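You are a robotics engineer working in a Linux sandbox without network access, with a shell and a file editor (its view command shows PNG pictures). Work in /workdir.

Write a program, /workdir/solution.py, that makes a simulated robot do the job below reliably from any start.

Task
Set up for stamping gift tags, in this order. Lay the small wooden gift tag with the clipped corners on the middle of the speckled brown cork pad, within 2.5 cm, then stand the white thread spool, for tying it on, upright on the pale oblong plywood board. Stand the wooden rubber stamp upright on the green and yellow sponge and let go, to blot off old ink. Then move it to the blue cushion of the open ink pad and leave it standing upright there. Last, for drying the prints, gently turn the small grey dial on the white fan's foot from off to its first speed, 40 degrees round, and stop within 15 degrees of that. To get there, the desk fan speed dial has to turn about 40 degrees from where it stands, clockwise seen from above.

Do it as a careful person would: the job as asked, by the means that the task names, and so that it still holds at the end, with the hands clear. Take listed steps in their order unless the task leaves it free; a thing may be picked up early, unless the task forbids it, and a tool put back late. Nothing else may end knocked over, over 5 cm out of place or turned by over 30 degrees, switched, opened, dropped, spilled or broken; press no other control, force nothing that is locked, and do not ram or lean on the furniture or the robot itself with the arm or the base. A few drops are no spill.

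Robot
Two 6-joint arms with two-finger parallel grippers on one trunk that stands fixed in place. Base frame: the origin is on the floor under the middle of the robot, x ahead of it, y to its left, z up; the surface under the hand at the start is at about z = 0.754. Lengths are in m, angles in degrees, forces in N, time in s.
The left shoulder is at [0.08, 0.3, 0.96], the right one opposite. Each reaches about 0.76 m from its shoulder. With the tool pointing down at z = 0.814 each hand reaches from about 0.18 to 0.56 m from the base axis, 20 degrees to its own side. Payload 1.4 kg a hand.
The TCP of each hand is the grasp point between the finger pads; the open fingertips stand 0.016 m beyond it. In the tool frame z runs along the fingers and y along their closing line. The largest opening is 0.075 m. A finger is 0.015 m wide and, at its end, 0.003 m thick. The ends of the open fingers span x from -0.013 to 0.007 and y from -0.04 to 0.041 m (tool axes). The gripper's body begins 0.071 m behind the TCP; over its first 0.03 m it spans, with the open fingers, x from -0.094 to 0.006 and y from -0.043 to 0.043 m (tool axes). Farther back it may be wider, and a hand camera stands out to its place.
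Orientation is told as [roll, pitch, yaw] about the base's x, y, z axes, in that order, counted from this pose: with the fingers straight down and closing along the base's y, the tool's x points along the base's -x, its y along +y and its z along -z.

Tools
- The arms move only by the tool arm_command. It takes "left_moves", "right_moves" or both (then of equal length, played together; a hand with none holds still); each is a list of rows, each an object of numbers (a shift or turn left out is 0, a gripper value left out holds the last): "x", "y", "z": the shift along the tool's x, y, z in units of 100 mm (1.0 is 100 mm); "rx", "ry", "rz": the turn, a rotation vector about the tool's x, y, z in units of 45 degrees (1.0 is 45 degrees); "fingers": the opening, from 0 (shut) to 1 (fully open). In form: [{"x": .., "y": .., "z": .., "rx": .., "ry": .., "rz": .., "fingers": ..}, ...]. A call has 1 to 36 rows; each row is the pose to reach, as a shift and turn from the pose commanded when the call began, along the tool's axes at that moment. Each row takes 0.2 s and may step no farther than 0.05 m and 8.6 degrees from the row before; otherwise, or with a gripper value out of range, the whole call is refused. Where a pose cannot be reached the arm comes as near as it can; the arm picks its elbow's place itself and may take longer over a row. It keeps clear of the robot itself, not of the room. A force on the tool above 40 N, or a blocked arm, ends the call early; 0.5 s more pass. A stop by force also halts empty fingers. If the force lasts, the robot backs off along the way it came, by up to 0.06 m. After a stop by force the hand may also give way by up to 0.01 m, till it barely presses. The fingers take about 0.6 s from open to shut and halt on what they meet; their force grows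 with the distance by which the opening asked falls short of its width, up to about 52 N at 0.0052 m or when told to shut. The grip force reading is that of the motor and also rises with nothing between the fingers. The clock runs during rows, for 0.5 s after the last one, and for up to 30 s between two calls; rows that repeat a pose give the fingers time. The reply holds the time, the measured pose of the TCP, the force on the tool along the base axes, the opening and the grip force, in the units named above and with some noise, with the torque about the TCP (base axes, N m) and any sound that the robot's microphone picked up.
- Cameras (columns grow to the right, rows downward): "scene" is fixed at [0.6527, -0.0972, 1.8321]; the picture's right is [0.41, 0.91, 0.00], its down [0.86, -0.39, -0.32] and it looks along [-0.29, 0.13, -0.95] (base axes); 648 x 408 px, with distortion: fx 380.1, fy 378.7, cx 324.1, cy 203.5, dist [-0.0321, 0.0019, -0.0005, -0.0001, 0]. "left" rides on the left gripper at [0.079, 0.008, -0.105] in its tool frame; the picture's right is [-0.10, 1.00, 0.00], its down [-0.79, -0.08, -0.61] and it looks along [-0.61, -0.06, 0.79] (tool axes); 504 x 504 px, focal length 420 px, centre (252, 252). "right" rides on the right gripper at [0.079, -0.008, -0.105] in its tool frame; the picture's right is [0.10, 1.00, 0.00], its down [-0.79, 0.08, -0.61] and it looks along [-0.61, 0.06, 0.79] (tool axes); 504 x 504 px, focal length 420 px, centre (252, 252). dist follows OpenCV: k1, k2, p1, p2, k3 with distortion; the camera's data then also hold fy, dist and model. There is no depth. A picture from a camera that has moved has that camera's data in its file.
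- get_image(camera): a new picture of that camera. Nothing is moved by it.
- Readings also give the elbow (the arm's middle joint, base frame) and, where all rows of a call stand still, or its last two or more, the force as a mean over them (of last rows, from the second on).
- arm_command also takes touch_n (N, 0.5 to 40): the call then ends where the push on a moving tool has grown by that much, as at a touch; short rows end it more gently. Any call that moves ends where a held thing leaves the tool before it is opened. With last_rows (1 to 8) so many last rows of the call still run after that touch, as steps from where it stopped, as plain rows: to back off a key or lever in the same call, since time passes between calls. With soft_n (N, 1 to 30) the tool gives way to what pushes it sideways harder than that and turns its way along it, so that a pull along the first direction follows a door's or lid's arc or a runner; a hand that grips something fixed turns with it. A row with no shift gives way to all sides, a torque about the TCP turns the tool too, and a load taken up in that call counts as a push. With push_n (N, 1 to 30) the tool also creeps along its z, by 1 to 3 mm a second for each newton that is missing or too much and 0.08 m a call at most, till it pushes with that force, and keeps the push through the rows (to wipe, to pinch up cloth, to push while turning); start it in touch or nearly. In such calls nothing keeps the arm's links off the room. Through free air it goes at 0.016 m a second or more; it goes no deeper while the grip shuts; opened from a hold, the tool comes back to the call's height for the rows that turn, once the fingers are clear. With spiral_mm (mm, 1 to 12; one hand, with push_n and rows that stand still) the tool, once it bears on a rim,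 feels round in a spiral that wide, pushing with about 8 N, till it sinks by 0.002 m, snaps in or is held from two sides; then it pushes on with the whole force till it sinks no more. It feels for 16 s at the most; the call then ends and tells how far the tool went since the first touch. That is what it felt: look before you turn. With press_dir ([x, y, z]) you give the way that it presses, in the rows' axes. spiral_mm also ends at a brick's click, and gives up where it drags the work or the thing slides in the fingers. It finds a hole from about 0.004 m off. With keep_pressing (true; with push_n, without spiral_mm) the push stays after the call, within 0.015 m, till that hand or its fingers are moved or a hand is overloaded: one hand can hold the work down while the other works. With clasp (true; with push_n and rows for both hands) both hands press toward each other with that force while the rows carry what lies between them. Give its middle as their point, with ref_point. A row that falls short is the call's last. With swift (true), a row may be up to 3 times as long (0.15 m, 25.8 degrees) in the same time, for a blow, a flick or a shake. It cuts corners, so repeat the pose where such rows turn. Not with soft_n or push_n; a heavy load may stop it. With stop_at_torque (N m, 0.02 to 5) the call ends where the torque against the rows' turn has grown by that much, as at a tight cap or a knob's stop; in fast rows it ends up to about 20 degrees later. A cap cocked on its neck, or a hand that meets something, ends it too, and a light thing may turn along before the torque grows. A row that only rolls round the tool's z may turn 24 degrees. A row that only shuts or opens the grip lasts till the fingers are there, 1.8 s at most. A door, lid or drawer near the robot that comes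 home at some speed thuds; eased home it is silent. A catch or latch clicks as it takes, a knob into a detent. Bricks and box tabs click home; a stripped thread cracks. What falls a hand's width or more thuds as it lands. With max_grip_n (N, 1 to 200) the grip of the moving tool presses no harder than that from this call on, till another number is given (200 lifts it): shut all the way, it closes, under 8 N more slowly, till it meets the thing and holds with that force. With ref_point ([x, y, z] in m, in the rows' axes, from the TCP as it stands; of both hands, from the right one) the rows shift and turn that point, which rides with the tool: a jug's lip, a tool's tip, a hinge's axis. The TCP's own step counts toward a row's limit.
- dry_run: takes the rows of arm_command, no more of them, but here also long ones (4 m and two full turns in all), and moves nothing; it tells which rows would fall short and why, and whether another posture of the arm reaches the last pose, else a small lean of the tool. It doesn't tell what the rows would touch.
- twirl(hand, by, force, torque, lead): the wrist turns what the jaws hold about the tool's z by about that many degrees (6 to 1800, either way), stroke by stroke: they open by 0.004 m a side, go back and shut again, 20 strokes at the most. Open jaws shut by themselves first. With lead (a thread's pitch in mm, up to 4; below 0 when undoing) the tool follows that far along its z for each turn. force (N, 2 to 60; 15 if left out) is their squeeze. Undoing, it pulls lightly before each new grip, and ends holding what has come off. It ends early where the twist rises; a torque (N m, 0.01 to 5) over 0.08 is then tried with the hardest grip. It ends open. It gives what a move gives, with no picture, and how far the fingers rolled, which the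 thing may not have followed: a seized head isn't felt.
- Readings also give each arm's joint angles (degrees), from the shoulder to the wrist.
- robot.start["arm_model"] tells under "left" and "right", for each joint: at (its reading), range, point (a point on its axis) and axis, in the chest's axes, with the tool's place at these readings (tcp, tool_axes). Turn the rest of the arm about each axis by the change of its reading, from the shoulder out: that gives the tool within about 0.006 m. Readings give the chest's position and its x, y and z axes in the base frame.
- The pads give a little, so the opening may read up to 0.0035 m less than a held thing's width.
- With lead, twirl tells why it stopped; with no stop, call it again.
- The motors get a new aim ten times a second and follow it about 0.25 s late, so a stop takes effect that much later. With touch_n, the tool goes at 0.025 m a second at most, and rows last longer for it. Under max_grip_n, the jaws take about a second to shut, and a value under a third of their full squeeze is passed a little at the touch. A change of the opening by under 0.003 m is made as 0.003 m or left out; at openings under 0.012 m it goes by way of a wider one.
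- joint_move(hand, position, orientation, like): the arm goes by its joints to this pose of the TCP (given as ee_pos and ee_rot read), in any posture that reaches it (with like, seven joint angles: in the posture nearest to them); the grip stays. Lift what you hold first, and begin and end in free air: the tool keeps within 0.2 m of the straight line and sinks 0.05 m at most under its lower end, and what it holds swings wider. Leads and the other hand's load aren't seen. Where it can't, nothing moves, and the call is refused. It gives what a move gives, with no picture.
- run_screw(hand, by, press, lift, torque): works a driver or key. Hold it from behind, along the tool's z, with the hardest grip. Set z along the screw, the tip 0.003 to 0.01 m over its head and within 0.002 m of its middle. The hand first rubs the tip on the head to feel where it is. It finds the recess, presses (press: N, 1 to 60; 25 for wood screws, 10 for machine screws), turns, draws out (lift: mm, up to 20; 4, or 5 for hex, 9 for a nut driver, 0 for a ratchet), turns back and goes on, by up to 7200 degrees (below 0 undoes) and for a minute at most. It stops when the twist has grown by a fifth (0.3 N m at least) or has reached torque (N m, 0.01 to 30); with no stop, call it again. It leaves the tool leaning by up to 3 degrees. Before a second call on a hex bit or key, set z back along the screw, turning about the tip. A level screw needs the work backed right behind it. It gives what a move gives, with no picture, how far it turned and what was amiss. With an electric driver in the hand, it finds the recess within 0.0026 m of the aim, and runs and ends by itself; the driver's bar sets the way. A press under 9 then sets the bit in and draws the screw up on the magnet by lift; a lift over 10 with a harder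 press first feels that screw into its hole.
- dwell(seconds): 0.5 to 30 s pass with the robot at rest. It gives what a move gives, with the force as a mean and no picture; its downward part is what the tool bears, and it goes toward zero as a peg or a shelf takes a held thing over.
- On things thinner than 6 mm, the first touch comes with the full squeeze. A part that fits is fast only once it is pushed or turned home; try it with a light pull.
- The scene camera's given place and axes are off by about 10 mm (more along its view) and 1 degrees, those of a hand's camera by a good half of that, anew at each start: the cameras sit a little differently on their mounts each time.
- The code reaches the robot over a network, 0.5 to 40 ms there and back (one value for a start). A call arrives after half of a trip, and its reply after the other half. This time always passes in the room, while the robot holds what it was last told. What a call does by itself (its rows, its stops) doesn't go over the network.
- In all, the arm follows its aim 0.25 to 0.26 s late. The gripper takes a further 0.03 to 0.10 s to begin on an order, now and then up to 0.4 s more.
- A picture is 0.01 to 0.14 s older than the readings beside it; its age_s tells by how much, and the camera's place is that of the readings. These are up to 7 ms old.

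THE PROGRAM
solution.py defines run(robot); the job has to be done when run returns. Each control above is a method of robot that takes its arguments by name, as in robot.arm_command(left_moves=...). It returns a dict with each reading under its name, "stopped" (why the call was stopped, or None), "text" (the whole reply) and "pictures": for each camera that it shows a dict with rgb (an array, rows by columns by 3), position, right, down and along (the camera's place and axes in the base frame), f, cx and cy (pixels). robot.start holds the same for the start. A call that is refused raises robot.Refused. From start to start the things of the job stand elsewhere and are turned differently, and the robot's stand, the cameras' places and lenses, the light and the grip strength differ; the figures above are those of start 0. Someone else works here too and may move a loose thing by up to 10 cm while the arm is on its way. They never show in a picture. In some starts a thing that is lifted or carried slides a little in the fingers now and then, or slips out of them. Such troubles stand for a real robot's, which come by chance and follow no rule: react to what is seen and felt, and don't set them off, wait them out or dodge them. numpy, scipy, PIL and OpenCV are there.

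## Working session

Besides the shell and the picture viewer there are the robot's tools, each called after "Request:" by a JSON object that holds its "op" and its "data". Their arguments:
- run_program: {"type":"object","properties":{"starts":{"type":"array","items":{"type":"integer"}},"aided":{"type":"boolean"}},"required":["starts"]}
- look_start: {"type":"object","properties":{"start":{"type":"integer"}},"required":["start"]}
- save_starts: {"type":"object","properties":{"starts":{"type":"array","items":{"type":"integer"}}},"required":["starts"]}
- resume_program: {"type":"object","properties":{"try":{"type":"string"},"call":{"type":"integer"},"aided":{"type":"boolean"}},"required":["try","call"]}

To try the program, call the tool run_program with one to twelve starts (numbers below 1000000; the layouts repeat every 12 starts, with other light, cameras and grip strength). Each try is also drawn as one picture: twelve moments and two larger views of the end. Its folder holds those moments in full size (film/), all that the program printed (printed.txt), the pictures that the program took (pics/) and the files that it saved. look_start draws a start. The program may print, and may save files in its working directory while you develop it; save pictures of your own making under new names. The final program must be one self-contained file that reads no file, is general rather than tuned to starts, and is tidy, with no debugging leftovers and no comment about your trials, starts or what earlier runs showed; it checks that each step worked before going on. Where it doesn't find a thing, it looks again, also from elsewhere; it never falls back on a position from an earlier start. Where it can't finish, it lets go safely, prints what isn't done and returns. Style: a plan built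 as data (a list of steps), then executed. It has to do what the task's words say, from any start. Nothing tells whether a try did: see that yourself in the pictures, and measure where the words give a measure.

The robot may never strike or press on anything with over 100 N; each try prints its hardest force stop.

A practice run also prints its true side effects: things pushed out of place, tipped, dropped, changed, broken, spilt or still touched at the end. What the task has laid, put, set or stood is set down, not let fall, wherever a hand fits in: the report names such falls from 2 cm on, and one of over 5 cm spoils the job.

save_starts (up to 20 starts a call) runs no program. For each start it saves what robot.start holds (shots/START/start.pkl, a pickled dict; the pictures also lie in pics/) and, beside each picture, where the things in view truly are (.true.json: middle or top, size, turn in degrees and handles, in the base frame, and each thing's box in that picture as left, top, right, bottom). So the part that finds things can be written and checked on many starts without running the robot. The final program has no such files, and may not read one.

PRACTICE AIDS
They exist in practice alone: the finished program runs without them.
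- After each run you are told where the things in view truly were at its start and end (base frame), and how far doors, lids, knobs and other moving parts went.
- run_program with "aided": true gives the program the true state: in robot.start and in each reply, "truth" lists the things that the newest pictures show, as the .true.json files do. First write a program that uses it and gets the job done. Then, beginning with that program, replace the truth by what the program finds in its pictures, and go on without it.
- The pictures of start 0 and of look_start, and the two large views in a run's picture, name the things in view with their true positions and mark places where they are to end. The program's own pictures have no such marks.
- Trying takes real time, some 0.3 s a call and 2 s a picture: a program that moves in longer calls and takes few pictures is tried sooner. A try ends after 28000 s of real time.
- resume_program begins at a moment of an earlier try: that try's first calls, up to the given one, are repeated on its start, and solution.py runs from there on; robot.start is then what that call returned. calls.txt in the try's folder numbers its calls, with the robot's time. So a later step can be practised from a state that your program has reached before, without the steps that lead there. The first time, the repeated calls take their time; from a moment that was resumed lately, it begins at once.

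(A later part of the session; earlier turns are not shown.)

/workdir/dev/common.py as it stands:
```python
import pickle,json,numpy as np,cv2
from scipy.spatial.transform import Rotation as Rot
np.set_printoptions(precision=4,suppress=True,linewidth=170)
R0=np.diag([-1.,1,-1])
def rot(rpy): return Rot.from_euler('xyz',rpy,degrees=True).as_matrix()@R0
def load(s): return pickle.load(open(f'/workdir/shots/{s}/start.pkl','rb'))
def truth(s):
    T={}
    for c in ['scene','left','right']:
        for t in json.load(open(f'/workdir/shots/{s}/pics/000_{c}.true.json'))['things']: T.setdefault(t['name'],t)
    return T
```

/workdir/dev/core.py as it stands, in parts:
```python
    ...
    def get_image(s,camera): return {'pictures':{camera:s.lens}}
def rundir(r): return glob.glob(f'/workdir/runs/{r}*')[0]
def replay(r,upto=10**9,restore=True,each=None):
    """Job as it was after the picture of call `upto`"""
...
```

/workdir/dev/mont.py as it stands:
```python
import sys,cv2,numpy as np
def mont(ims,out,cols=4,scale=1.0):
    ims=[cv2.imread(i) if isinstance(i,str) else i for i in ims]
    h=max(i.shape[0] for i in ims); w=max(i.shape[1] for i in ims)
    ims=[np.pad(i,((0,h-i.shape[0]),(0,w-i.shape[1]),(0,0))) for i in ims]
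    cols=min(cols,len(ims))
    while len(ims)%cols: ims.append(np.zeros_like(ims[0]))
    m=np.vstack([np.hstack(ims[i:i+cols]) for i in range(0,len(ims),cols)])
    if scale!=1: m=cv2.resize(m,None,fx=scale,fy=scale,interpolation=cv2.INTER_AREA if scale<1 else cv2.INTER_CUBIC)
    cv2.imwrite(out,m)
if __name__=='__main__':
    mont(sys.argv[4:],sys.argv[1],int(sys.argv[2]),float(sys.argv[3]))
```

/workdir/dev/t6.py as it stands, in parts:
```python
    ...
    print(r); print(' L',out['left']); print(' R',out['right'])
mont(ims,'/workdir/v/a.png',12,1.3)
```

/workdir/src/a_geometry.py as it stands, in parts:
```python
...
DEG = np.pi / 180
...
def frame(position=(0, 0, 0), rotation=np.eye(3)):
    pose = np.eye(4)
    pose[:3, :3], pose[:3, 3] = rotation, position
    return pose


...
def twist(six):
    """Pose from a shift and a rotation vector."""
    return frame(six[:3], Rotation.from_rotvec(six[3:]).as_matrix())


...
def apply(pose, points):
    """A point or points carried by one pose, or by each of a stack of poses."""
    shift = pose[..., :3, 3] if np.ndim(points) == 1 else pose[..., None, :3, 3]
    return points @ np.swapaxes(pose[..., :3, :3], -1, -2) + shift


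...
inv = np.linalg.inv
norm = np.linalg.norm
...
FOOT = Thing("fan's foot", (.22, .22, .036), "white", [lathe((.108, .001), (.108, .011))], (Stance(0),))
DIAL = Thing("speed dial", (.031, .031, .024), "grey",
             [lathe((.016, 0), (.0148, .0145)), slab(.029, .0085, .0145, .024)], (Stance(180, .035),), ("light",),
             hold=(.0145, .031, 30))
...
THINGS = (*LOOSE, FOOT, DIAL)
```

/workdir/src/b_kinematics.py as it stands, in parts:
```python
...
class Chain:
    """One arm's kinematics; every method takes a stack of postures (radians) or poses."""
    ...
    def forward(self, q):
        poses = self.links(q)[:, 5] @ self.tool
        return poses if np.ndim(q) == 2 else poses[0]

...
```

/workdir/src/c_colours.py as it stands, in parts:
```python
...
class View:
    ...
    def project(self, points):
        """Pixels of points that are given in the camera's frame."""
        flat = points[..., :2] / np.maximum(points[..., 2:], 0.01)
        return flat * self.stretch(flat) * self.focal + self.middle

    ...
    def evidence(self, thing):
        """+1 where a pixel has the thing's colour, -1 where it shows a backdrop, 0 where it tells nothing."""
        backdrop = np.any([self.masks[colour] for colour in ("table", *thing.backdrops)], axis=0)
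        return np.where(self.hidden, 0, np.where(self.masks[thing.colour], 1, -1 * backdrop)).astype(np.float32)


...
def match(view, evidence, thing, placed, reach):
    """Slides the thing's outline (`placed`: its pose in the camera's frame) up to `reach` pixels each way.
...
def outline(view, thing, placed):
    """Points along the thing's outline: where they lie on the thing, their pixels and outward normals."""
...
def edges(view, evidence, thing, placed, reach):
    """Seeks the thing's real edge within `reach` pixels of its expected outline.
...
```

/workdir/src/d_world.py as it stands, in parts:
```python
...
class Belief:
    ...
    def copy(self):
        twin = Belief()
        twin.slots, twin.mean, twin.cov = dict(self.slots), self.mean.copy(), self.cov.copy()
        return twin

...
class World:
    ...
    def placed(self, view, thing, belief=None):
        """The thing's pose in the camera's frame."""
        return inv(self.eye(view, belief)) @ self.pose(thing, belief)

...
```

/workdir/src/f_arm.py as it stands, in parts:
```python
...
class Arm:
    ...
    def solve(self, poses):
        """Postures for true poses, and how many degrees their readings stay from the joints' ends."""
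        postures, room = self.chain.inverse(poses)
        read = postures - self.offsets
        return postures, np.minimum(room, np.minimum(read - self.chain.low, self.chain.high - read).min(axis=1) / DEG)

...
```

```bash
cd /workdir/dev && sed -i "s#def rundir(r): return glob.glob(f'/workdir/runs/{r}\*')\[0\]#def rundir(r): return sorted(glob.glob(f'/workdir/runs/{r}*'))[0]#" core.py && python3 y3.py 014 015_start1 015_start10 015_start5 016 010 011_start2 011_start4 2>&1 | tail -3
cat > y4.py <<'EOF'
from core import *
from scipy.optimize import least_squares
from scipy.sparse import lil_matrix
np.set_printoptions(precision=2,suppress=True,linewidth=200)
obs,starts=pickle.load(open('y3.pkl','rb')); runs=list(starts); ch=Chain(starts[runs[0]]['st'],'right')
chs={r:Chain(starts[r]['st'],'right') for r in runs}
for o in obs:
    k=max(1,len(o['pts'])//40)
    for n in ('pts','px','nrm'): o[n]=o[n][::k]
mode=sys.argv[1]
G=16; K=16
def shape(o,g):
    p=o['pts'].copy()
    if o['thing']==DIAL.name:
        fin=p[:,2]>0.0146; u=p[:,2]/0.0145
        body=~fin; s=1+(g[0]*(1-u)+g[1]*u)/15
        p[body,:2]*=s[body,None]; p[body,2]+=(g[2]*(1-u)+g[3]*u)[body]/1000
        p[fin,0]*=1+g[4]/14.5; p[fin,1]*=1+g[5]/4.25; v=(p[fin,2]-.0145)/.0095; p[fin,2]+=(g[3]*(1-v)+g[6]*v)/1000
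    if o['thing']==FOOT.name:
        u=(p[:,2]-.001)/.01; p[:,:2]*=(1+(g[7]*(1-u)+g[8]*u)/108)[:,None]; p[:,2]+=(g[9]*(1-u)+g[10]*u)/1000
    return p
def tool(o,x):
    q=o['posture']; dq=x[:6]*DEG; z=o['reading']
    dq=dq.copy(); dq[3]+=(x[12]*(-z[2,2]-.8)+x[13]*(np.hypot(z[0,2],z[1,2])-.6))*DEG*5; dq[1]+=x[14]*DEG*(norm(z[:2,3]-chs[o['run']].base[:2])-.4)*5
    a,b=chs[o['run']].forward(np.array([q,q+dq])); return b@inv(a)@z
def one(o,g,x):
    eye=tool(o,x)@starts[o['run']]['mount']@twist(np.r_[x[6:9]/1000,x[9:12]*DEG])
    c=apply(inv(eye)@o['P'],shape(o,g)); return ((c[:,:2]/c[:,2:]*o['f']*(1+x[15]/100)+o['c']-o['px'])*o['nrm']).sum(1)+g[11]
gs=np.r_[[2]*7,3,3,1,3,.5,1,1,1,1] if 'g' in mode else np.r_[[1e-3]*11,.5,1,1,1,1]
xs=np.r_[[3]*6,5,5,10,.7,.7,.7,[3 if 'x' in mode else 1e-3]*3,1 if 'f' in mode else 1e-3]
def res(p):
    g=p[:G]; X=p[G:].reshape(-1,K)
    return np.concatenate([one(o,g,X[runs.index(o['run'])]) for o in obs]+[g/gs,(X/xs).ravel()])
p0=np.r_[np.zeros(G),np.concatenate([np.r_[starts[r]['j']/DEG,starts[r]['m'][:3]*1000,starts[r]['m'][3:]/DEG,0,0,0,0] for r in runs])]
S=lil_matrix((len(res(p0)),len(p0)),dtype=int); i=0
for o in obs:
    n=len(o['pts']); k=G+K*runs.index(o['run']); S[i:i+n,:G]=1; S[i:i+n,k:k+K]=1; i+=n
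for k in range(len(p0)): S[i+k,k]=1
from scipy.optimize._numdiff import approx_derivative,group_columns
grp=group_columns(S); p=p0
for it in range(8):
    r=res(p); J=approx_derivative(res,p,method='2-point',abs_step=1e-5,sparsity=(S,grp)).toarray(); wt=1/(1+(r/1.5)**2); wt[i:]=10
    p=p-np.linalg.solve(J.T@(J*wt[:,None]),J.T@(wt*r))
print(mode,'rms',np.sqrt((res(p)[:i]**2).mean()),'med',np.median(np.abs(res(p)[:i]))); print('dial r0 r1 z0 z1 finL finW top',p[:7],'foot r0 r1 z0 z1',p[7:11],'blur',p[11])
X=p[G:].reshape(-1,K)
for r,x in zip(runs,X): print(r.ljust(12),x)
for t in THINGS:
    e=[one(o,p[:G],X[runs.index(o['run'])]) for o in obs if o['thing']==t.name]
    if e: print(t.name,len(e),'rms %.2f mean %.2f'%(np.sqrt((np.concatenate(e)**2).mean()),np.concatenate(e).mean()),end='; ')
print()
print('near',[ (o['run'][:3],o['n'],round(float(np.sqrt((one(o,p[:G],X[runs.index(o['run'])])**2).mean())),1)) for o in obs if o['thing']==DIAL.name and o['reading'][2,2]>-.55])
EOF
(python3 y4.py - > /tmp/a1 & python3 y4.py g > /tmp/a2; wait; python3 y4.py gx > /tmp/a3 & python3 y4.py gxf > /tmp/a4; wait; cat /tmp/a[1-4])
```

```text
220
- rms 4.132258238722325 med 1.3827777969716093
dial r0 r1 z0 z1 finL finW top [-0.  0.  0.  0.  0.  0.  0.] foot r0 r1 z0 z1 [ 0. -0. -0. -0.] blur -0.3631482254456982
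014          [ 0.93  1.86 -1.82  2.74  1.66  1.54 -7.99 -3.04 17.48  0.29  0.08  0.51 -0.    0.   -0.   -0.  ]
015_start1   [-0.34  3.32 -2.52  4.74  0.64 -0.52 -5.8   4.18  1.49 -0.68  0.21  0.37 -0.    0.   -0.   -0.  ]
015_start10  [ 0.    0.01  0.37  0.09 -0.22  0.82 -1.46 -4.91  1.6  -0.84 -0.11  0.12 -0.    0.   -0.   -0.  ]
015_start5   [ -1.35  -1.41   1.61  -2.78  -2.11   0.64  11.18  -3.69 -12.18  -0.37  -0.06  -0.61   0.    -0.     0.    -0.  ]
016          [ 0.54  1.7  -1.85  5.06  2.49 -0.63 -7.22 -6.18  2.67  0.11  0.43  0.72 -0.    0.   -0.   -0.  ]
010          [  0.78   1.09   1.25  -0.55   2.33   5.42 -10.47   6.25  -0.54   0.25   0.21   1.07  -0.     0.    -0.    -0.  ]
011_start2   [ 0.16  0.89  0.97  0.17  1.37  1.78  1.08  1.84 18.36  0.62 -0.17  0.08 -0.    0.   -0.   -0.  ]
011_start4   [ 1.    0.05  0.33  0.28  1.54 -0.65 -1.57  4.4   4.16  0.38  0.1   0.16 -0.    0.    0.   -0.  ]
sponge 11 rms 8.15 mean 3.54; plywood board 12 rms 3.17 mean -0.21; cork pad 11 rms 5.81 mean 0.78; gift tag 8 rms 6.97 mean -0.00; thread spool 4 rms 1.88 mean -0.18; rubber stamp 12 rms 9.61 mean 1.04; fan's foot 73 rms 2.93 mean 0.08; speed dial 89 rms 2.63 mean -0.04; 
near [('014', 36, 2.2), ('014', 40, 1.2), ('015', 39, 1.4), ('015', 61, 1.7), ('015', 76, 1.6), ('015', 97, 5.4), ('015', 118, 2.0), ('015', 128, 3.2), ('015', 141, 6.8), ('015', 165, 6.1), ('015', 35, 1.8), ('015', 51, 2.2), ('015', 67, 3.4), ('015', 76, 2.7), ('015', 95, 3.3), ('015', 104, 3.6), ('015', 35, 4.6), ('015', 43, 1.7), ('015', 54, 2.4), ('016', 37, 2.1), ('016', 58, 1.2), ('016', 81, 3.2), ('016', 102, 1.2), ('016', 123, 7.4)]
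g rms 3.8575986952651613 med 1.0632158623205148
dial r0 r1 z0 z1 finL finW top [ 0.58  0.06 -1.79 -1.62  0.42  0.02 -0.59] foot r0 r1 z0 z1 [ 0.91 -0.54 -4.23 -2.85] blur -0.4446611335669141
014          [ 1.14  2.01 -1.66  2.37  1.78  1.87 -9.64 -2.8  13.07  0.35  0.01  0.62 -0.    0.   -0.   -0.  ]
015_start1   [-0.31  3.91 -2.93  4.92  0.7  -0.57 -6.98  8.44 -3.91 -0.35  0.4   0.55 -0.    0.   -0.    0.  ]
015_start10  [-0.04  0.44  0.32 -0.09 -0.24  1.01 -0.58 -1.48 -3.61 -0.66 -0.2  -0.04 -0.    0.   -0.   -0.  ]
015_start5   [ -1.4   -1.     2.27  -3.66  -2.3    1.03  11.07   0.42 -16.29  -0.42  -0.19  -0.69   0.    -0.     0.     0.  ]
016          [  0.77   2.31  -2.23   5.2    2.05  -0.89 -10.47  -3.84   1.68   0.05   0.11   0.65  -0.     0.    -0.    -0.  ]
010          [  0.72   1.24   0.93  -0.3    2.41   4.93 -10.02   7.64  -4.38   0.81   0.38   1.13  -0.     0.     0.    -0.  ]
011_start2   [ 0.22  1.36  1.01 -0.12  1.34  2.08  0.38  6.27 13.11  0.86 -0.21  0.17 -0.    0.   -0.   -0.  ]
011_start4   [ 0.9   0.64 -0.13  0.46  1.47 -0.39 -1.05  5.89 -0.28  0.34  0.07  0.17 -0.    0.    0.   -0.  ]
sponge 11 rms 7.18 mean 2.70; plywood board 12 rms 2.95 mean -0.30; cork pad 11 rms 5.35 mean 0.52; gift tag 8 rms 6.41 mean -0.22; thread spool 4 rms 2.07 mean -0.39; rubber stamp 12 rms 10.52 mean 0.09; fan's foot 73 rms 2.09 mean 0.10; speed dial 89 rms 2.38 mean 0.07; 
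near [('014', 36, 1.9), ('014', 40, 1.7), ('015', 39, 1.3), ('015', 61, 1.6), ('015', 76, 1.6), ('015', 97, 5.3), ('015', 118, 1.9), ('015', 128, 2.7), ('015', 141, 6.2), ('015', 165, 5.9), ('015', 35, 1.1), ('015', 51, 2.4), ('015', 67, 3.9), ('015', 76, 1.9), ('015', 95, 3.7), ('015', 104, 2.6), ('015', 35, 4.4), ('015', 43, 1.3), ('015', 54, 1.7), ('016', 37, 2.1), ('016', 58, 1.0), ('016', 81, 2.9), ('016', 102, 1.1), ('016', 123, 7.3)]
gx rms 3.2196893125428807 med 0.9297149396406377
dial r0 r1 z0 z1 finL finW top [ 0.35  0.23 -2.07 -1.86  0.36 -0.03 -0.56] foot r0 r1 z0 z1 [ 0.78 -0.48 -4.24 -3.23] blur -0.4148740322226534
014          [ 0.91  1.01  0.26  0.75  1.42  2.41 -6.57 -1.2  15.37  0.75 -0.22  0.31 -1.06 -0.38 -0.22 -0.  ]
015_start1   [ 0.01  3.32 -2.3   4.58  0.27 -0.36 -9.37  4.53 -0.05  0.13 -0.23  0.25 -0.59  0.25 -0.91  0.  ]
015_start10  [-0.06 -0.25  1.23 -0.88 -0.3   0.97 -0.73 -0.84 -2.7  -0.12 -0.18 -0.01 -0.38 -0.08  0.11  0.  ]
015_start5   [ -1.58  -1.17   3.2   -4.8   -2.5    0.56  12.12   6.85 -15.37   0.22  -0.23  -0.83  -0.57  -0.56   0.42  -0.  ]
016          [  0.66   2.89  -1.2    3.38   0.64   0.96 -12.25  -1.74   3.92   0.06  -0.64   0.28  -1.29  -0.04  -1.75   0.  ]
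010          [  0.8    2.44  -2.23   2.81   2.34   5.52 -10.45  -1.97  -4.44  -0.07   0.33   1.18  -2.07  -0.61  -0.74   0.  ]
011_start2   [ 0.35  2.37 -0.45  1.22  1.35  2.21 -1.05  3.66 12.49  0.08 -0.21  0.23  0.61  0.52 -0.44 -0.  ]
011_start4   [ 1.    0.16 -0.22  0.73  1.52 -0.33 -1.89  4.5   1.73  0.73  0.14  0.26 -1.09 -0.47  0.18  0.  ]
sponge 11 rms 6.29 mean 2.94; plywood board 12 rms 2.07 mean -0.27; cork pad 11 rms 3.28 mean 0.70; gift tag 8 rms 4.14 mean -0.05; thread spool 4 rms 1.85 mean -0.25; rubber stamp 12 rms 9.26 mean 0.21; fan's foot 73 rms 1.63 mean 0.02; speed dial 89 rms 2.20 mean -0.00; 
near [('014', 36, 2.8), ('014', 40, 3.0), ('015', 39, 1.5), ('015', 61, 1.8), ('015', 76, 1.8), ('015', 97, 5.6), ('015', 118, 2.0), ('015', 128, 1.8), ('015', 141, 6.5), ('015', 165, 5.4), ('015', 35, 1.0), ('015', 51, 2.3), ('015', 67, 3.7), ('015', 76, 2.0), ('015', 95, 3.5), ('015', 104, 2.4), ('015', 35, 3.8), ('015', 43, 1.8), ('015', 54, 1.5), ('016', 37, 2.3), ('016', 58, 2.2), ('016', 81, 1.9), ('016', 102, 1.8), ('016', 123, 8.1)]
gxf rms 3.2455662054048067 med 0.9214732131360047
dial r0 r1 z0 z1 finL finW top [ 0.35  0.24 -2.14 -1.91  0.35 -0.03 -0.6 ] foot r0 r1 z0 z1 [ 0.78 -0.51 -4.33 -3.26] blur -0.4187434225602794
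014          [ 0.9   1.05  0.28  0.71  1.41  2.43 -6.52 -1.03 15.65  0.73 -0.22  0.3  -1.07 -0.39 -0.22 -0.16]
015_start1   [ 0.03  3.07 -2.33  4.72  0.27 -0.37 -9.31  3.37 -1.79  0.28 -0.24  0.24 -0.56  0.32 -0.87  0.91]
015_start10  [-0.06 -0.38  1.26 -0.87 -0.3   0.95 -0.71 -1.23 -3.56 -0.03 -0.17 -0.01 -0.38 -0.06  0.15  0.43]
015_start5   [ -1.6   -0.96   3.19  -4.9   -2.54   0.54  12.06   7.68 -13.81   0.09  -0.23  -0.83  -0.61  -0.62   0.39  -0.82]
016          [  0.66   2.7   -1.19   3.45   0.65   0.93 -12.23  -2.55   2.48   0.14  -0.63   0.29  -1.27   0.    -1.7    0.65]
010          [  0.8    2.44  -2.21   2.79   2.34   5.51 -10.44  -1.91  -4.86  -0.07   0.32   1.18  -2.04  -0.6   -0.74   0.16]
011_start2   [ 0.38  2.27 -0.24  1.03  1.39  2.38 -0.82  3.75 15.91  0.14 -0.26  0.19  0.65  0.52 -0.4  -1.27]
011_start4   [ 0.99  0.11 -0.16  0.68  1.5  -0.34 -1.73  4.62  0.78  0.76  0.12  0.24 -1.08 -0.46  0.18  0.38]
sponge 11 rms 6.47 mean 3.03; plywood board 12 rms 2.02 mean -0.30; cork pad 11 rms 3.16 mean 0.69; gift tag 8 rms 4.08 mean -0.05; thread spool 4 rms 1.81 mean -0.25; rubber stamp 12 rms 9.40 mean 0.24; fan's foot 73 rms 1.63 mean 0.02; speed dial 89 rms 2.20 mean -0.00; 
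near [('014', 36, 2.8), ('014', 40, 3.0), ('015', 39, 1.5), ('015', 61, 1.8), ('015', 76, 1.8), ('015', 97, 5.6), ('015', 118, 2.1), ('015', 128, 1.7), ('015', 141, 6.5), ('015', 165, 5.4), ('015', 35, 1.0), ('015', 51, 2.2), ('015', 67, 3.7), ('015', 76, 2.0), ('015', 95, 3.4), ('015', 104, 2.4), ('015', 35, 3.8), ('015', 43, 1.8), ('015', 54, 1.6), ('016', 37, 2.3), ('016', 58, 2.2), ('016', 81, 1.9), ('016', 102, 1.8), ('016', 123, 8.1)]
```

```bash
cd /workdir/dev && cat > y5.py <<'EOF'
from core import *
from scipy.optimize import least_squares
np.set_printoptions(precision=1,suppress=True,linewidth=200)
ims=[]
def each(job,v,e):
    if e['camera']!='right' or v.gap>0.07: return
    w=job.world; pl=w.placed(v,DIAL); pl0=pl.copy()
    sc,px=match(v,v.evidence(DIAL),DIAL,pl,60)
    dp=(px-v.project(apply(pl,DIAL.middle)))/420; pl=frame(np.r_[dp*pl[2,3],0])@pl
    for reach in (8,4,3):
        E=edges(v,v.evidence(DIAL),DIAL,pl,reach); keep=E[0][:,2]>0.002; E=[a[keep] for a in E[:3]]
        def res(x): return ((v.project(apply(frame(x[:3])@pl@twist([0,0,0,0,0,x[3]]),E[0]))-E[1])*E[2]).sum(1)-.4
        r=least_squares(res,np.zeros(4),loss='soft_l1',x_scale=[.001]*3+[.01]); pl=frame(r.x[:3])@pl@twist([0,0,0,0,0,r.x[3]])
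    M=w.mounts['right']@twist(w.belief['right'])
    print(e['n'],'rms%.2f'%np.sqrt((r.fun**2).mean()),'cam bel',pl0[:3,3]*1000,'fit',pl[:3,3]*1000,'tool frame diff',(M[:3,:3]@(pl-pl0)[:3,3])*1000,'mount',w.belief['right'][:3]*1000,w.belief['right'][3:]/DEG)
    im=cv2.resize(v.lens['rgb'][...,::-1],None,fx=3,fy=3,interpolation=cv2.INTER_CUBIC)
    for P,c in ((pl0,(255,0,255)),(pl,(255,255,0))):
        for p in outline(v,DIAL,P)[1]: cv2.circle(im,tuple(np.int32((p+.5)*3)),1,c,-1)
    c=np.int32(v.project(apply(pl,DIAL.middle))*3); ims.append(im[c[1]-190:c[1]+190,c[0]-200:c[0]+200])
for r in sys.argv[1:]: print(r); replay(r,each=each)
cv2.imwrite('/workdir/v/a.png',np.vstack([np.hstack(ims[i:i+4]) for i in (0,4,8)]))
EOF
python3 y5.py 014 016 015_start5 015_start10 2>&1 | cut -c1-250
```

```text
014
36 rms1.60 cam bel [  0.8 -40.6 160.1] fit [  0.9 -39.4 154.8] tool frame diff [ 2.3 -0.1 -4.9] mount [-0.7 -3.5 15.2] [-0.2 -0.1  0. ]
40 rms1.27 cam bel [  3.6 -27.  137.9] fit [  3.5 -27.3 134.9] tool frame diff [ 2.1 -0.2 -2.1] mount [-0.9 -3.5 15.2] [-0.2 -0.   0. ]
43 rms0.91 cam bel [  0.5 -22.8 129.9] fit [  0.6 -24.3 126.7] tool frame diff [ 3.1 -0.2 -1.6] mount [-1.  -3.5 15.2] [-0.2  0.   0. ]
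46 rms1.39 cam bel [  1.8 -18.6 120.7] fit [  1.1 -19.1 116.8] tool frame diff [ 2.8 -1.  -2.8] mount [-1.  -3.5 15.2] [-0.2  0.   0. ]
016
37 rms1.81 cam bel [  6.3 -37.9 166.4] fit [  6.  -38.  171.3] tool frame diff [-2.9 -0.1  3.9] mount [-4.7  2.1 -3.2] [ 0.1 -0.6  0.6]
58 rms1.61 cam bel [  7.1 -42.6 167.7] fit [  6.9 -41.3 166.5] tool frame diff [-0.2 -0.2 -1.8] mount [-4.8  1.9 -3.2] [ 0.  -0.6  0.6]
81 rms1.41 cam bel [  7.6 -47.4 164.4] fit [  7.5 -45.6 158.8] tool frame diff [ 2.  -0.3 -5.5] mount [-4.8  1.9 -3.2] [ 0.  -0.6  0.6]
102 rms1.49 cam bel [  5.2 -43.8 167.3] fit [  5.  -43.  165.3] tool frame diff [ 0.5 -0.2 -2. ] mount [-4.8  1.9 -3.1] [ 0.  -0.6  0.6]
123 rms1.64 cam bel [ 10.4 -42.4 166.9] fit [ 10.3 -42.4 163. ] tool frame diff [ 2.4 -0.3 -3.2] mount [-4.8  1.9 -3.2] [ 0.  -0.6  0.6]
015_start5
35 rms1.57 cam bel [ -1.3 -33.1 166.3] fit [ -1.3 -33.9 166.9] tool frame diff [0.3 0.  1. ] mount [ 3.6 -1.9 -3.7] [-0.2 -0.3 -0.4]
43 rms2.01 cam bel [ -3.6 -38.  162.7] fit [ -4.7 -39.3 173.7] tool frame diff [-5.9 -0.6  9.5] mount [ 3.7 -1.9 -3.7] [-0.3 -0.3 -0.4]
54 rms1.44 cam bel [ -1.3 -36.2 165.7] fit [ -1.7 -36.5 172.7] tool frame diff [-4.1 -0.1  5.7] mount [ 3.7 -1.9 -3.7] [-0.3 -0.3 -0.4]
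015_start10
35 rms1.54 cam bel [  0.8 -36.3 157.9] fit [ -4.6 -30.  154.9] tool frame diff [-3.7 -5.1 -6.3] mount [ 1.4 -3.1  1.6] [-0.5 -0.4  0.3]
51 rms1.84 cam bel [  0.3 -36.3 159.8] fit [ -1.  -31.3 159.7] tool frame diff [-4.  -0.9 -3.1] mount [ 1.4 -2.5  1.3] [-0.3 -0.4  0.3]
67 rms1.64 cam bel [ -0.1 -31.3 159.7] fit [ -0.1 -31.8 158.4] tool frame diff [ 1.2 -0.1 -0.7] mount [ 1.6 -2.7  1.1] [-0.4 -0.5  0.3]
76 rms1.38 cam bel [ -2.1 -38.6 158.4] fit [ -2.1 -37.5 156.9] tool frame diff [ 0.1 -0.  -1.8] mount [ 1.7 -2.7  1.1] [-0.4 -0.5  0.3]
95 rms1.43 cam bel [  3.8 -33.3 160.9] fit [  3.9 -33.6 161.1] tool frame diff [0.2 0.1 0.3] mount [ 1.4 -2.8  1.1] [-0.4 -0.4  0.3]
104 rms1.25 cam bel [ -1.7 -37.6 159.9] fit [ -1.9 -36.9 162.8] tool frame diff [-2.4  0.   1.8] mount [ 1.4 -2.8  1.1] [-0.4 -0.4  0.3]
```

View /workdir/v/a.png

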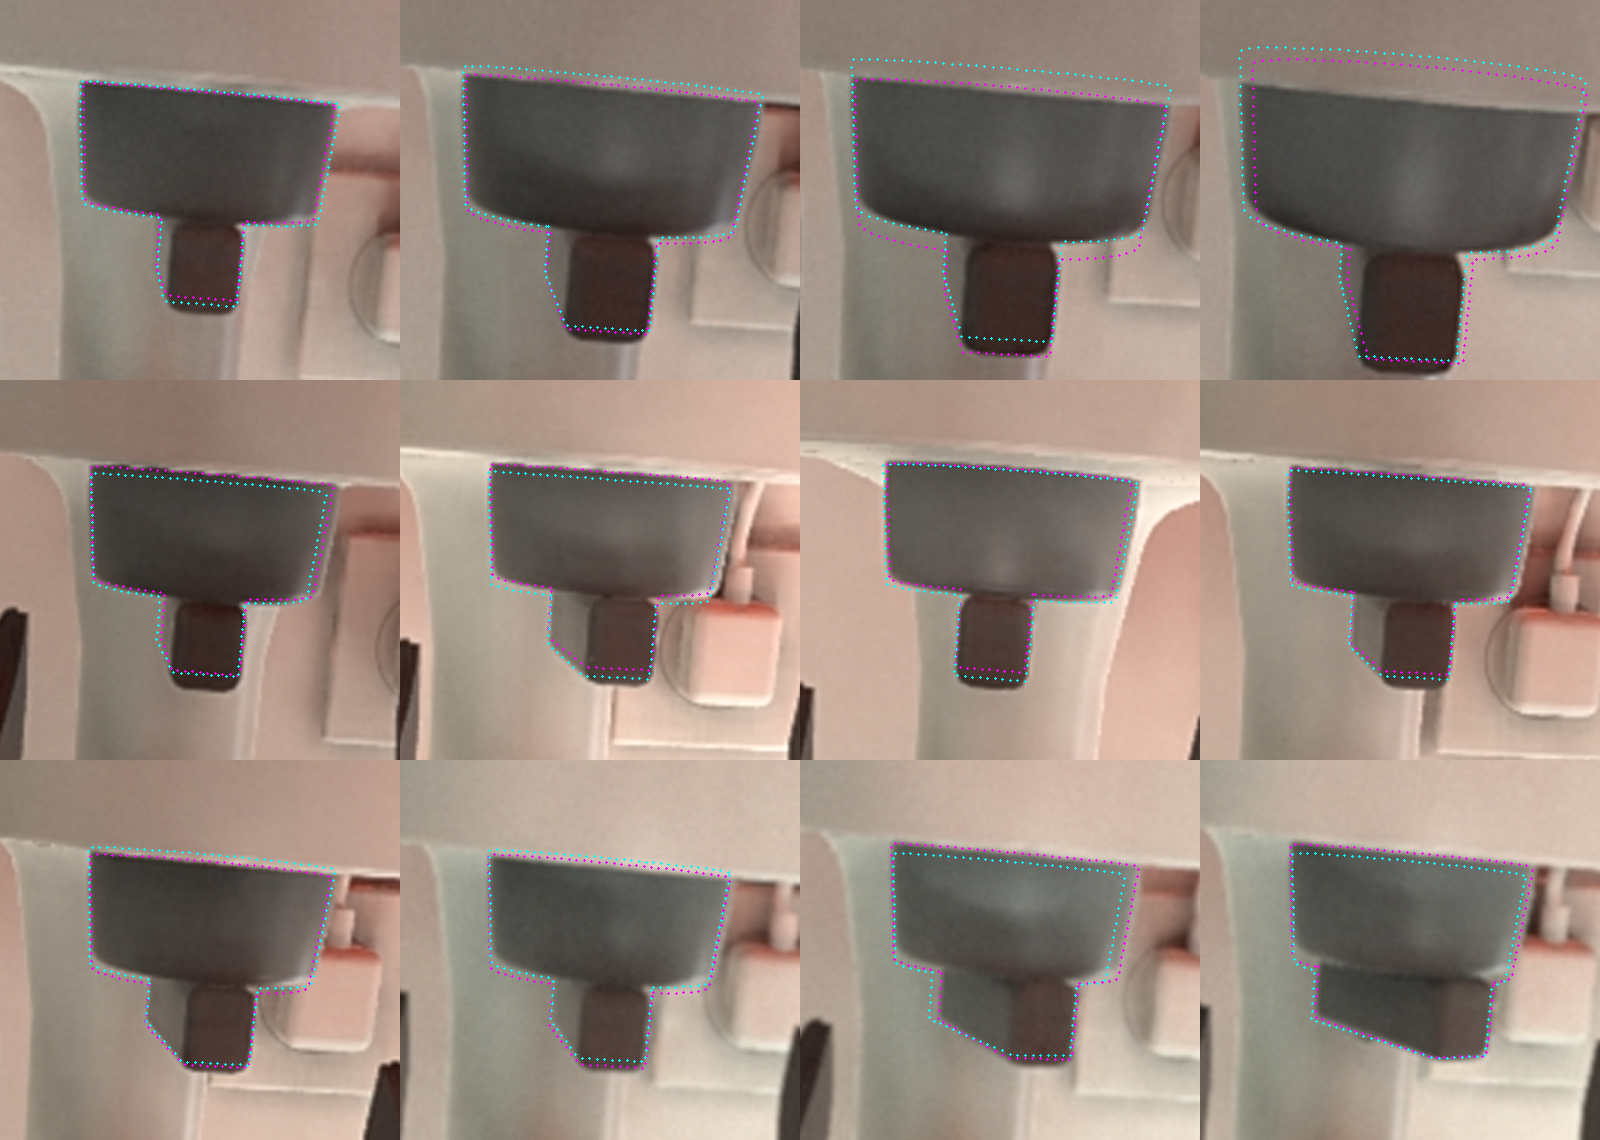

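```bash
cd /workdir && grep -hE "\] (take|put) " runs/010*/trace.txt runs/011*/trace.txt | cut -c1-120; cd dev; cat > y6.py <<'EOF'
from core import *
np.set_printoptions(precision=1,suppress=True,linewidth=200)
def each(job,v,e):
    w=job.world
    print(e['n'],e['camera'][0],'%.1f'%(w.table*1000),end=' | ')
for r in sys.argv[1:]: print('\n',r); replay(r,upto=32,each=each,restore=False)
EOF
python3 y6.py 016 015_start5 015_start10
```

```text
[20 7s] take (0.455,0.165,0.775 az-91 t0) err [ 1.5 -1.5  2.1] 0.4deg f [ 2.2 -2.1  5.7] gap 0.075
[35 8s] put (0.419,0.282,0.795 az81 t1) err [0.2 0.2 0.4] 0.1deg f [-4.   0.   6.7] gap 0.059
[51 12s] take (0.279,0.221,0.780 az-110 t31) err [-0.8  0.  -1.6] 0.2deg f [-0.2 -0.1  1.1] gap 0.075
[68 13s] put (0.653,0.385,0.787 az25 t30) err [ 2.2  0.7 -2.3] 0.7deg f [ 3.4 -0.8  2.7] gap 0.026
[84 19s] take (0.273,-0.210,0.818 az35 t0) err [ 0.1  0.5 -0.1] 0.4deg f [ 0.7 -0.1  1.5] gap 0.075
[102 20s] put (0.282,-0.117,0.849 az-24 t0) err [-3.1 -1.4 -5.5] 0.8deg f [-1.8 -2.5 11. ] gap 0.0295
[119 23s] take (0.277,-0.126,0.849 az-111 t54) err [-1.9 -0.1  0.3] 0.3deg f [0.1 0.1 2.3] gap 0.0748
[138 25s] put (0.720,0.172,0.825 az16 t55) err [ 2.6 -0.5  0.7] 1.1deg f [-11.    3.2   0.9] gap 0.0293
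[35 9s] take (0.420,0.116,0.776 az-93 t0) err [-1.9  1.9  2.4] 0.4deg f [-1.8  1.7  3.9] gap 0.075
[49 11s] put (0.442,0.226,0.796 az1 t-1) err [-0.7 -0.1  1.6] 0.2deg f [2.  0.4 3. ] gap 0.059
[63 15s] take (0.217,0.156,0.788 az30 t-35) err [-1.3  0.6  1. ] 0.6deg f [-1.2 -0.3  1.5] gap 0.075
[80 16s] put (0.653,0.271,0.797 az118 t-35) err [ 2.   0.8 -0.7] 0.7deg f [-4.5 -1.2  2.6] gap 0.025
[98 24s] take (0.374,-0.285,0.819 az-73 t35) err [-0.4 -0.1 -2.1] 0.4deg f [-0.2 -0.4 -1.1] gap 0.075
[114 26s] put (0.300,-0.095,0.852 az-26 t35) err [ 3.7 -1.5 -1.7] 1.4deg f [-1.2 -1.6  3.6] gap 0.0298
[129 31s] take (0.314,-0.102,0.849 az-42 t45) err [0.8 0.5 1.6] 0.1deg f [-0.3 -0.2  0.7] gap 0.0749
[144 32s] put (0.645,0.127,0.831 az20 t45) err [ 1.7 -1.2  1.5] 0.9deg f [-5.6  3.4  1.1] gap 0.0299
[31 10s] take (0.444,0.090,0.776 az-91 t10) err [-1.8  0.8  3.7] 0.6deg f [-1.5  1.2  4. ] gap 0.0751
[45 12s] put (0.411,0.198,0.800 az-115 t10) err [0.1 0.1 0.3] 0.2deg f [-2.1  0.4  3.3] gap 0.0591
[58 16s] take (0.261,0.180,0.787 az-100 t-10) err [0.1 1.7 0.1] 0.3deg f [-0.6  0.   1.7] gap 0.0751
[75 17s] put (0.585,0.311,0.795 az-107 t-10) err [1.2 0.5 0.6] 0.6deg f [ 1.3 -1.   4.5] gap 0.0248
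[91 24s] take (0.401,-0.201,0.823 az140 t-40) err [1.  0.7 0.3] 0.7deg f [-1.5 -1.6  1.6] gap 0.0751
[108 26s] put (0.267,0.049,0.856 az-56 t-40) err [ 1.6  3.3 -1.5] 1.4deg f [-0.4 -0.1  3.4] gap 0.03
[125 31s] take (0.273,0.055,0.851 az-116 t31) err [ 0.2 -0.1 -1.2] 0.3deg f [-2.3  0.   0.5] gap 0.0748
[137 32s] put (0.618,0.105,0.829 az-24 t30) err [ 2.3 -0.9  1.6] 0.6deg f [11.4 -3.7  3.3] gap 0.03
[32 10s] take (0.448,0.112,0.774 az-90 t10) err [-1.5 -0.3  3.1] 0.4deg f [-2.6  2.8  5. ] gap 0.0749
[48 12s] put (0.383,0.321,0.793 az-44 t10) err [-0.3  0.7  0.7] 0.2deg f [-1.8  0.4  6.8] gap 0.059
[62 16s] take (0.280,0.293,0.779 az0 t0) err [ 1.2 -0.6  0.5] 0.2deg f [-0.3  0.8  2.9] gap 0.0749
[79 17s] put (0.566,0.269,0.786 az98 t-0) err [ 3.2  0.3 -3. ] 0.5deg f [ 5.3 -0.2  4.1] gap 0.0268
[97 25s] take (0.429,-0.185,0.815 az89 t0) err [-0.7 -0.2 -2.1] 0.5deg f [-2.7 -1.   0.1] gap 0.0749
[112 26s] put (0.315,0.028,0.846 az90 t0) err [1.2 0.5 0.4] 0.7deg f [1.  2.6 2.5] gap 0.0294
[129 31s] take (0.313,0.033,0.847 az29 t14) err [ 0.4 -0.5  0.2] 0.4deg f [-0.2 -0.8  1.6] gap 0.0746
[142 33s] put (0.554,0.139,0.824 az-40 t15) err [-1.3  0.9  3.6] 0.2deg f [ 6.6 -2.1  3.4] gap 0.0296
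[37 10s] take (0.436,0.081,0.777 az-89 t-10) err [ 1.9 -0.9  3. ] 0.5deg f [ 2.5 -2.6  4.8] gap 0.0751
[54 11s] put (0.434,0.283,0.798 az-115 t-10) err [-0.6  0.6 -1.5] 0.4deg f [-0.4 -1.1  6.4] gap 0.0588
[67 15s] take (0.342,0.234,0.785 az-110 t15) err [-0.5 -1.   0.3] 0.3deg f [ 1.5 -0.1  1. ] gap 0.0751
[81 17s] put (0.584,0.262,0.792 az33 t15) err [0.4 0.1 0.2] 0.2deg f [ 4.3 -0.5  2.8] gap 0.0248
[98 24s] take (0.368,-0.230,0.823 az7 t-0) err [-1.4 -0.1 -1.4] 0.2deg f [-1.9 -0.5 -0.1] gap 0.0751
[113 26s] put (0.303,0.010,0.856 az54 t-0) err [-1.7  1.1  0.7] 0.9deg f [1.5 2.  4.4] gap 0.0296
[134 32s] take (0.293,0.015,0.855 az-6 t24) err [ 0.8 -0.1  1. ] 0.3deg f [-0.4  0.6  1.3] gap 0.0747
[147 33s] put (0.559,0.063,0.832 az-61 t25) err [ 0.9 -0.5  2.8] 0.7deg f [ 5.5 -2.8  4.3] gap 0.03

 016
3 s 759.9 | 5 r 759.6 | 7 r 758.7 | 9 r 758.3 | 11 r 757.7 | 14 l 757.8 | 16 l 757.8 | 18 l 757.8 | 20 l 757.9 | 24 r 757.9 | 27 r 758.0 | 30 r 758.4 | 
 015_start5
3 s 759.8 | 5 r 760.3 | 7 r 759.6 | 9 r 759.4 | 11 r 758.9 | 14 l 758.0 | 16 l 758.2 | 18 l 758.1 | 20 l 758.1 | 24 r 757.8 | 28 r 757.8 | 30 r 757.9 | 
 015_start10
3 s 759.7 | 5 r 759.9 | 7 r 758.7 | 9 r 758.8 | 11 r 758.5 | 14 l 757.4 | 16 l 757.9 | 18 l 758.0 | 20 l 757.9 | 23 r 757.8 | 26 r 757.8 | 29 r 757.9 | 
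```

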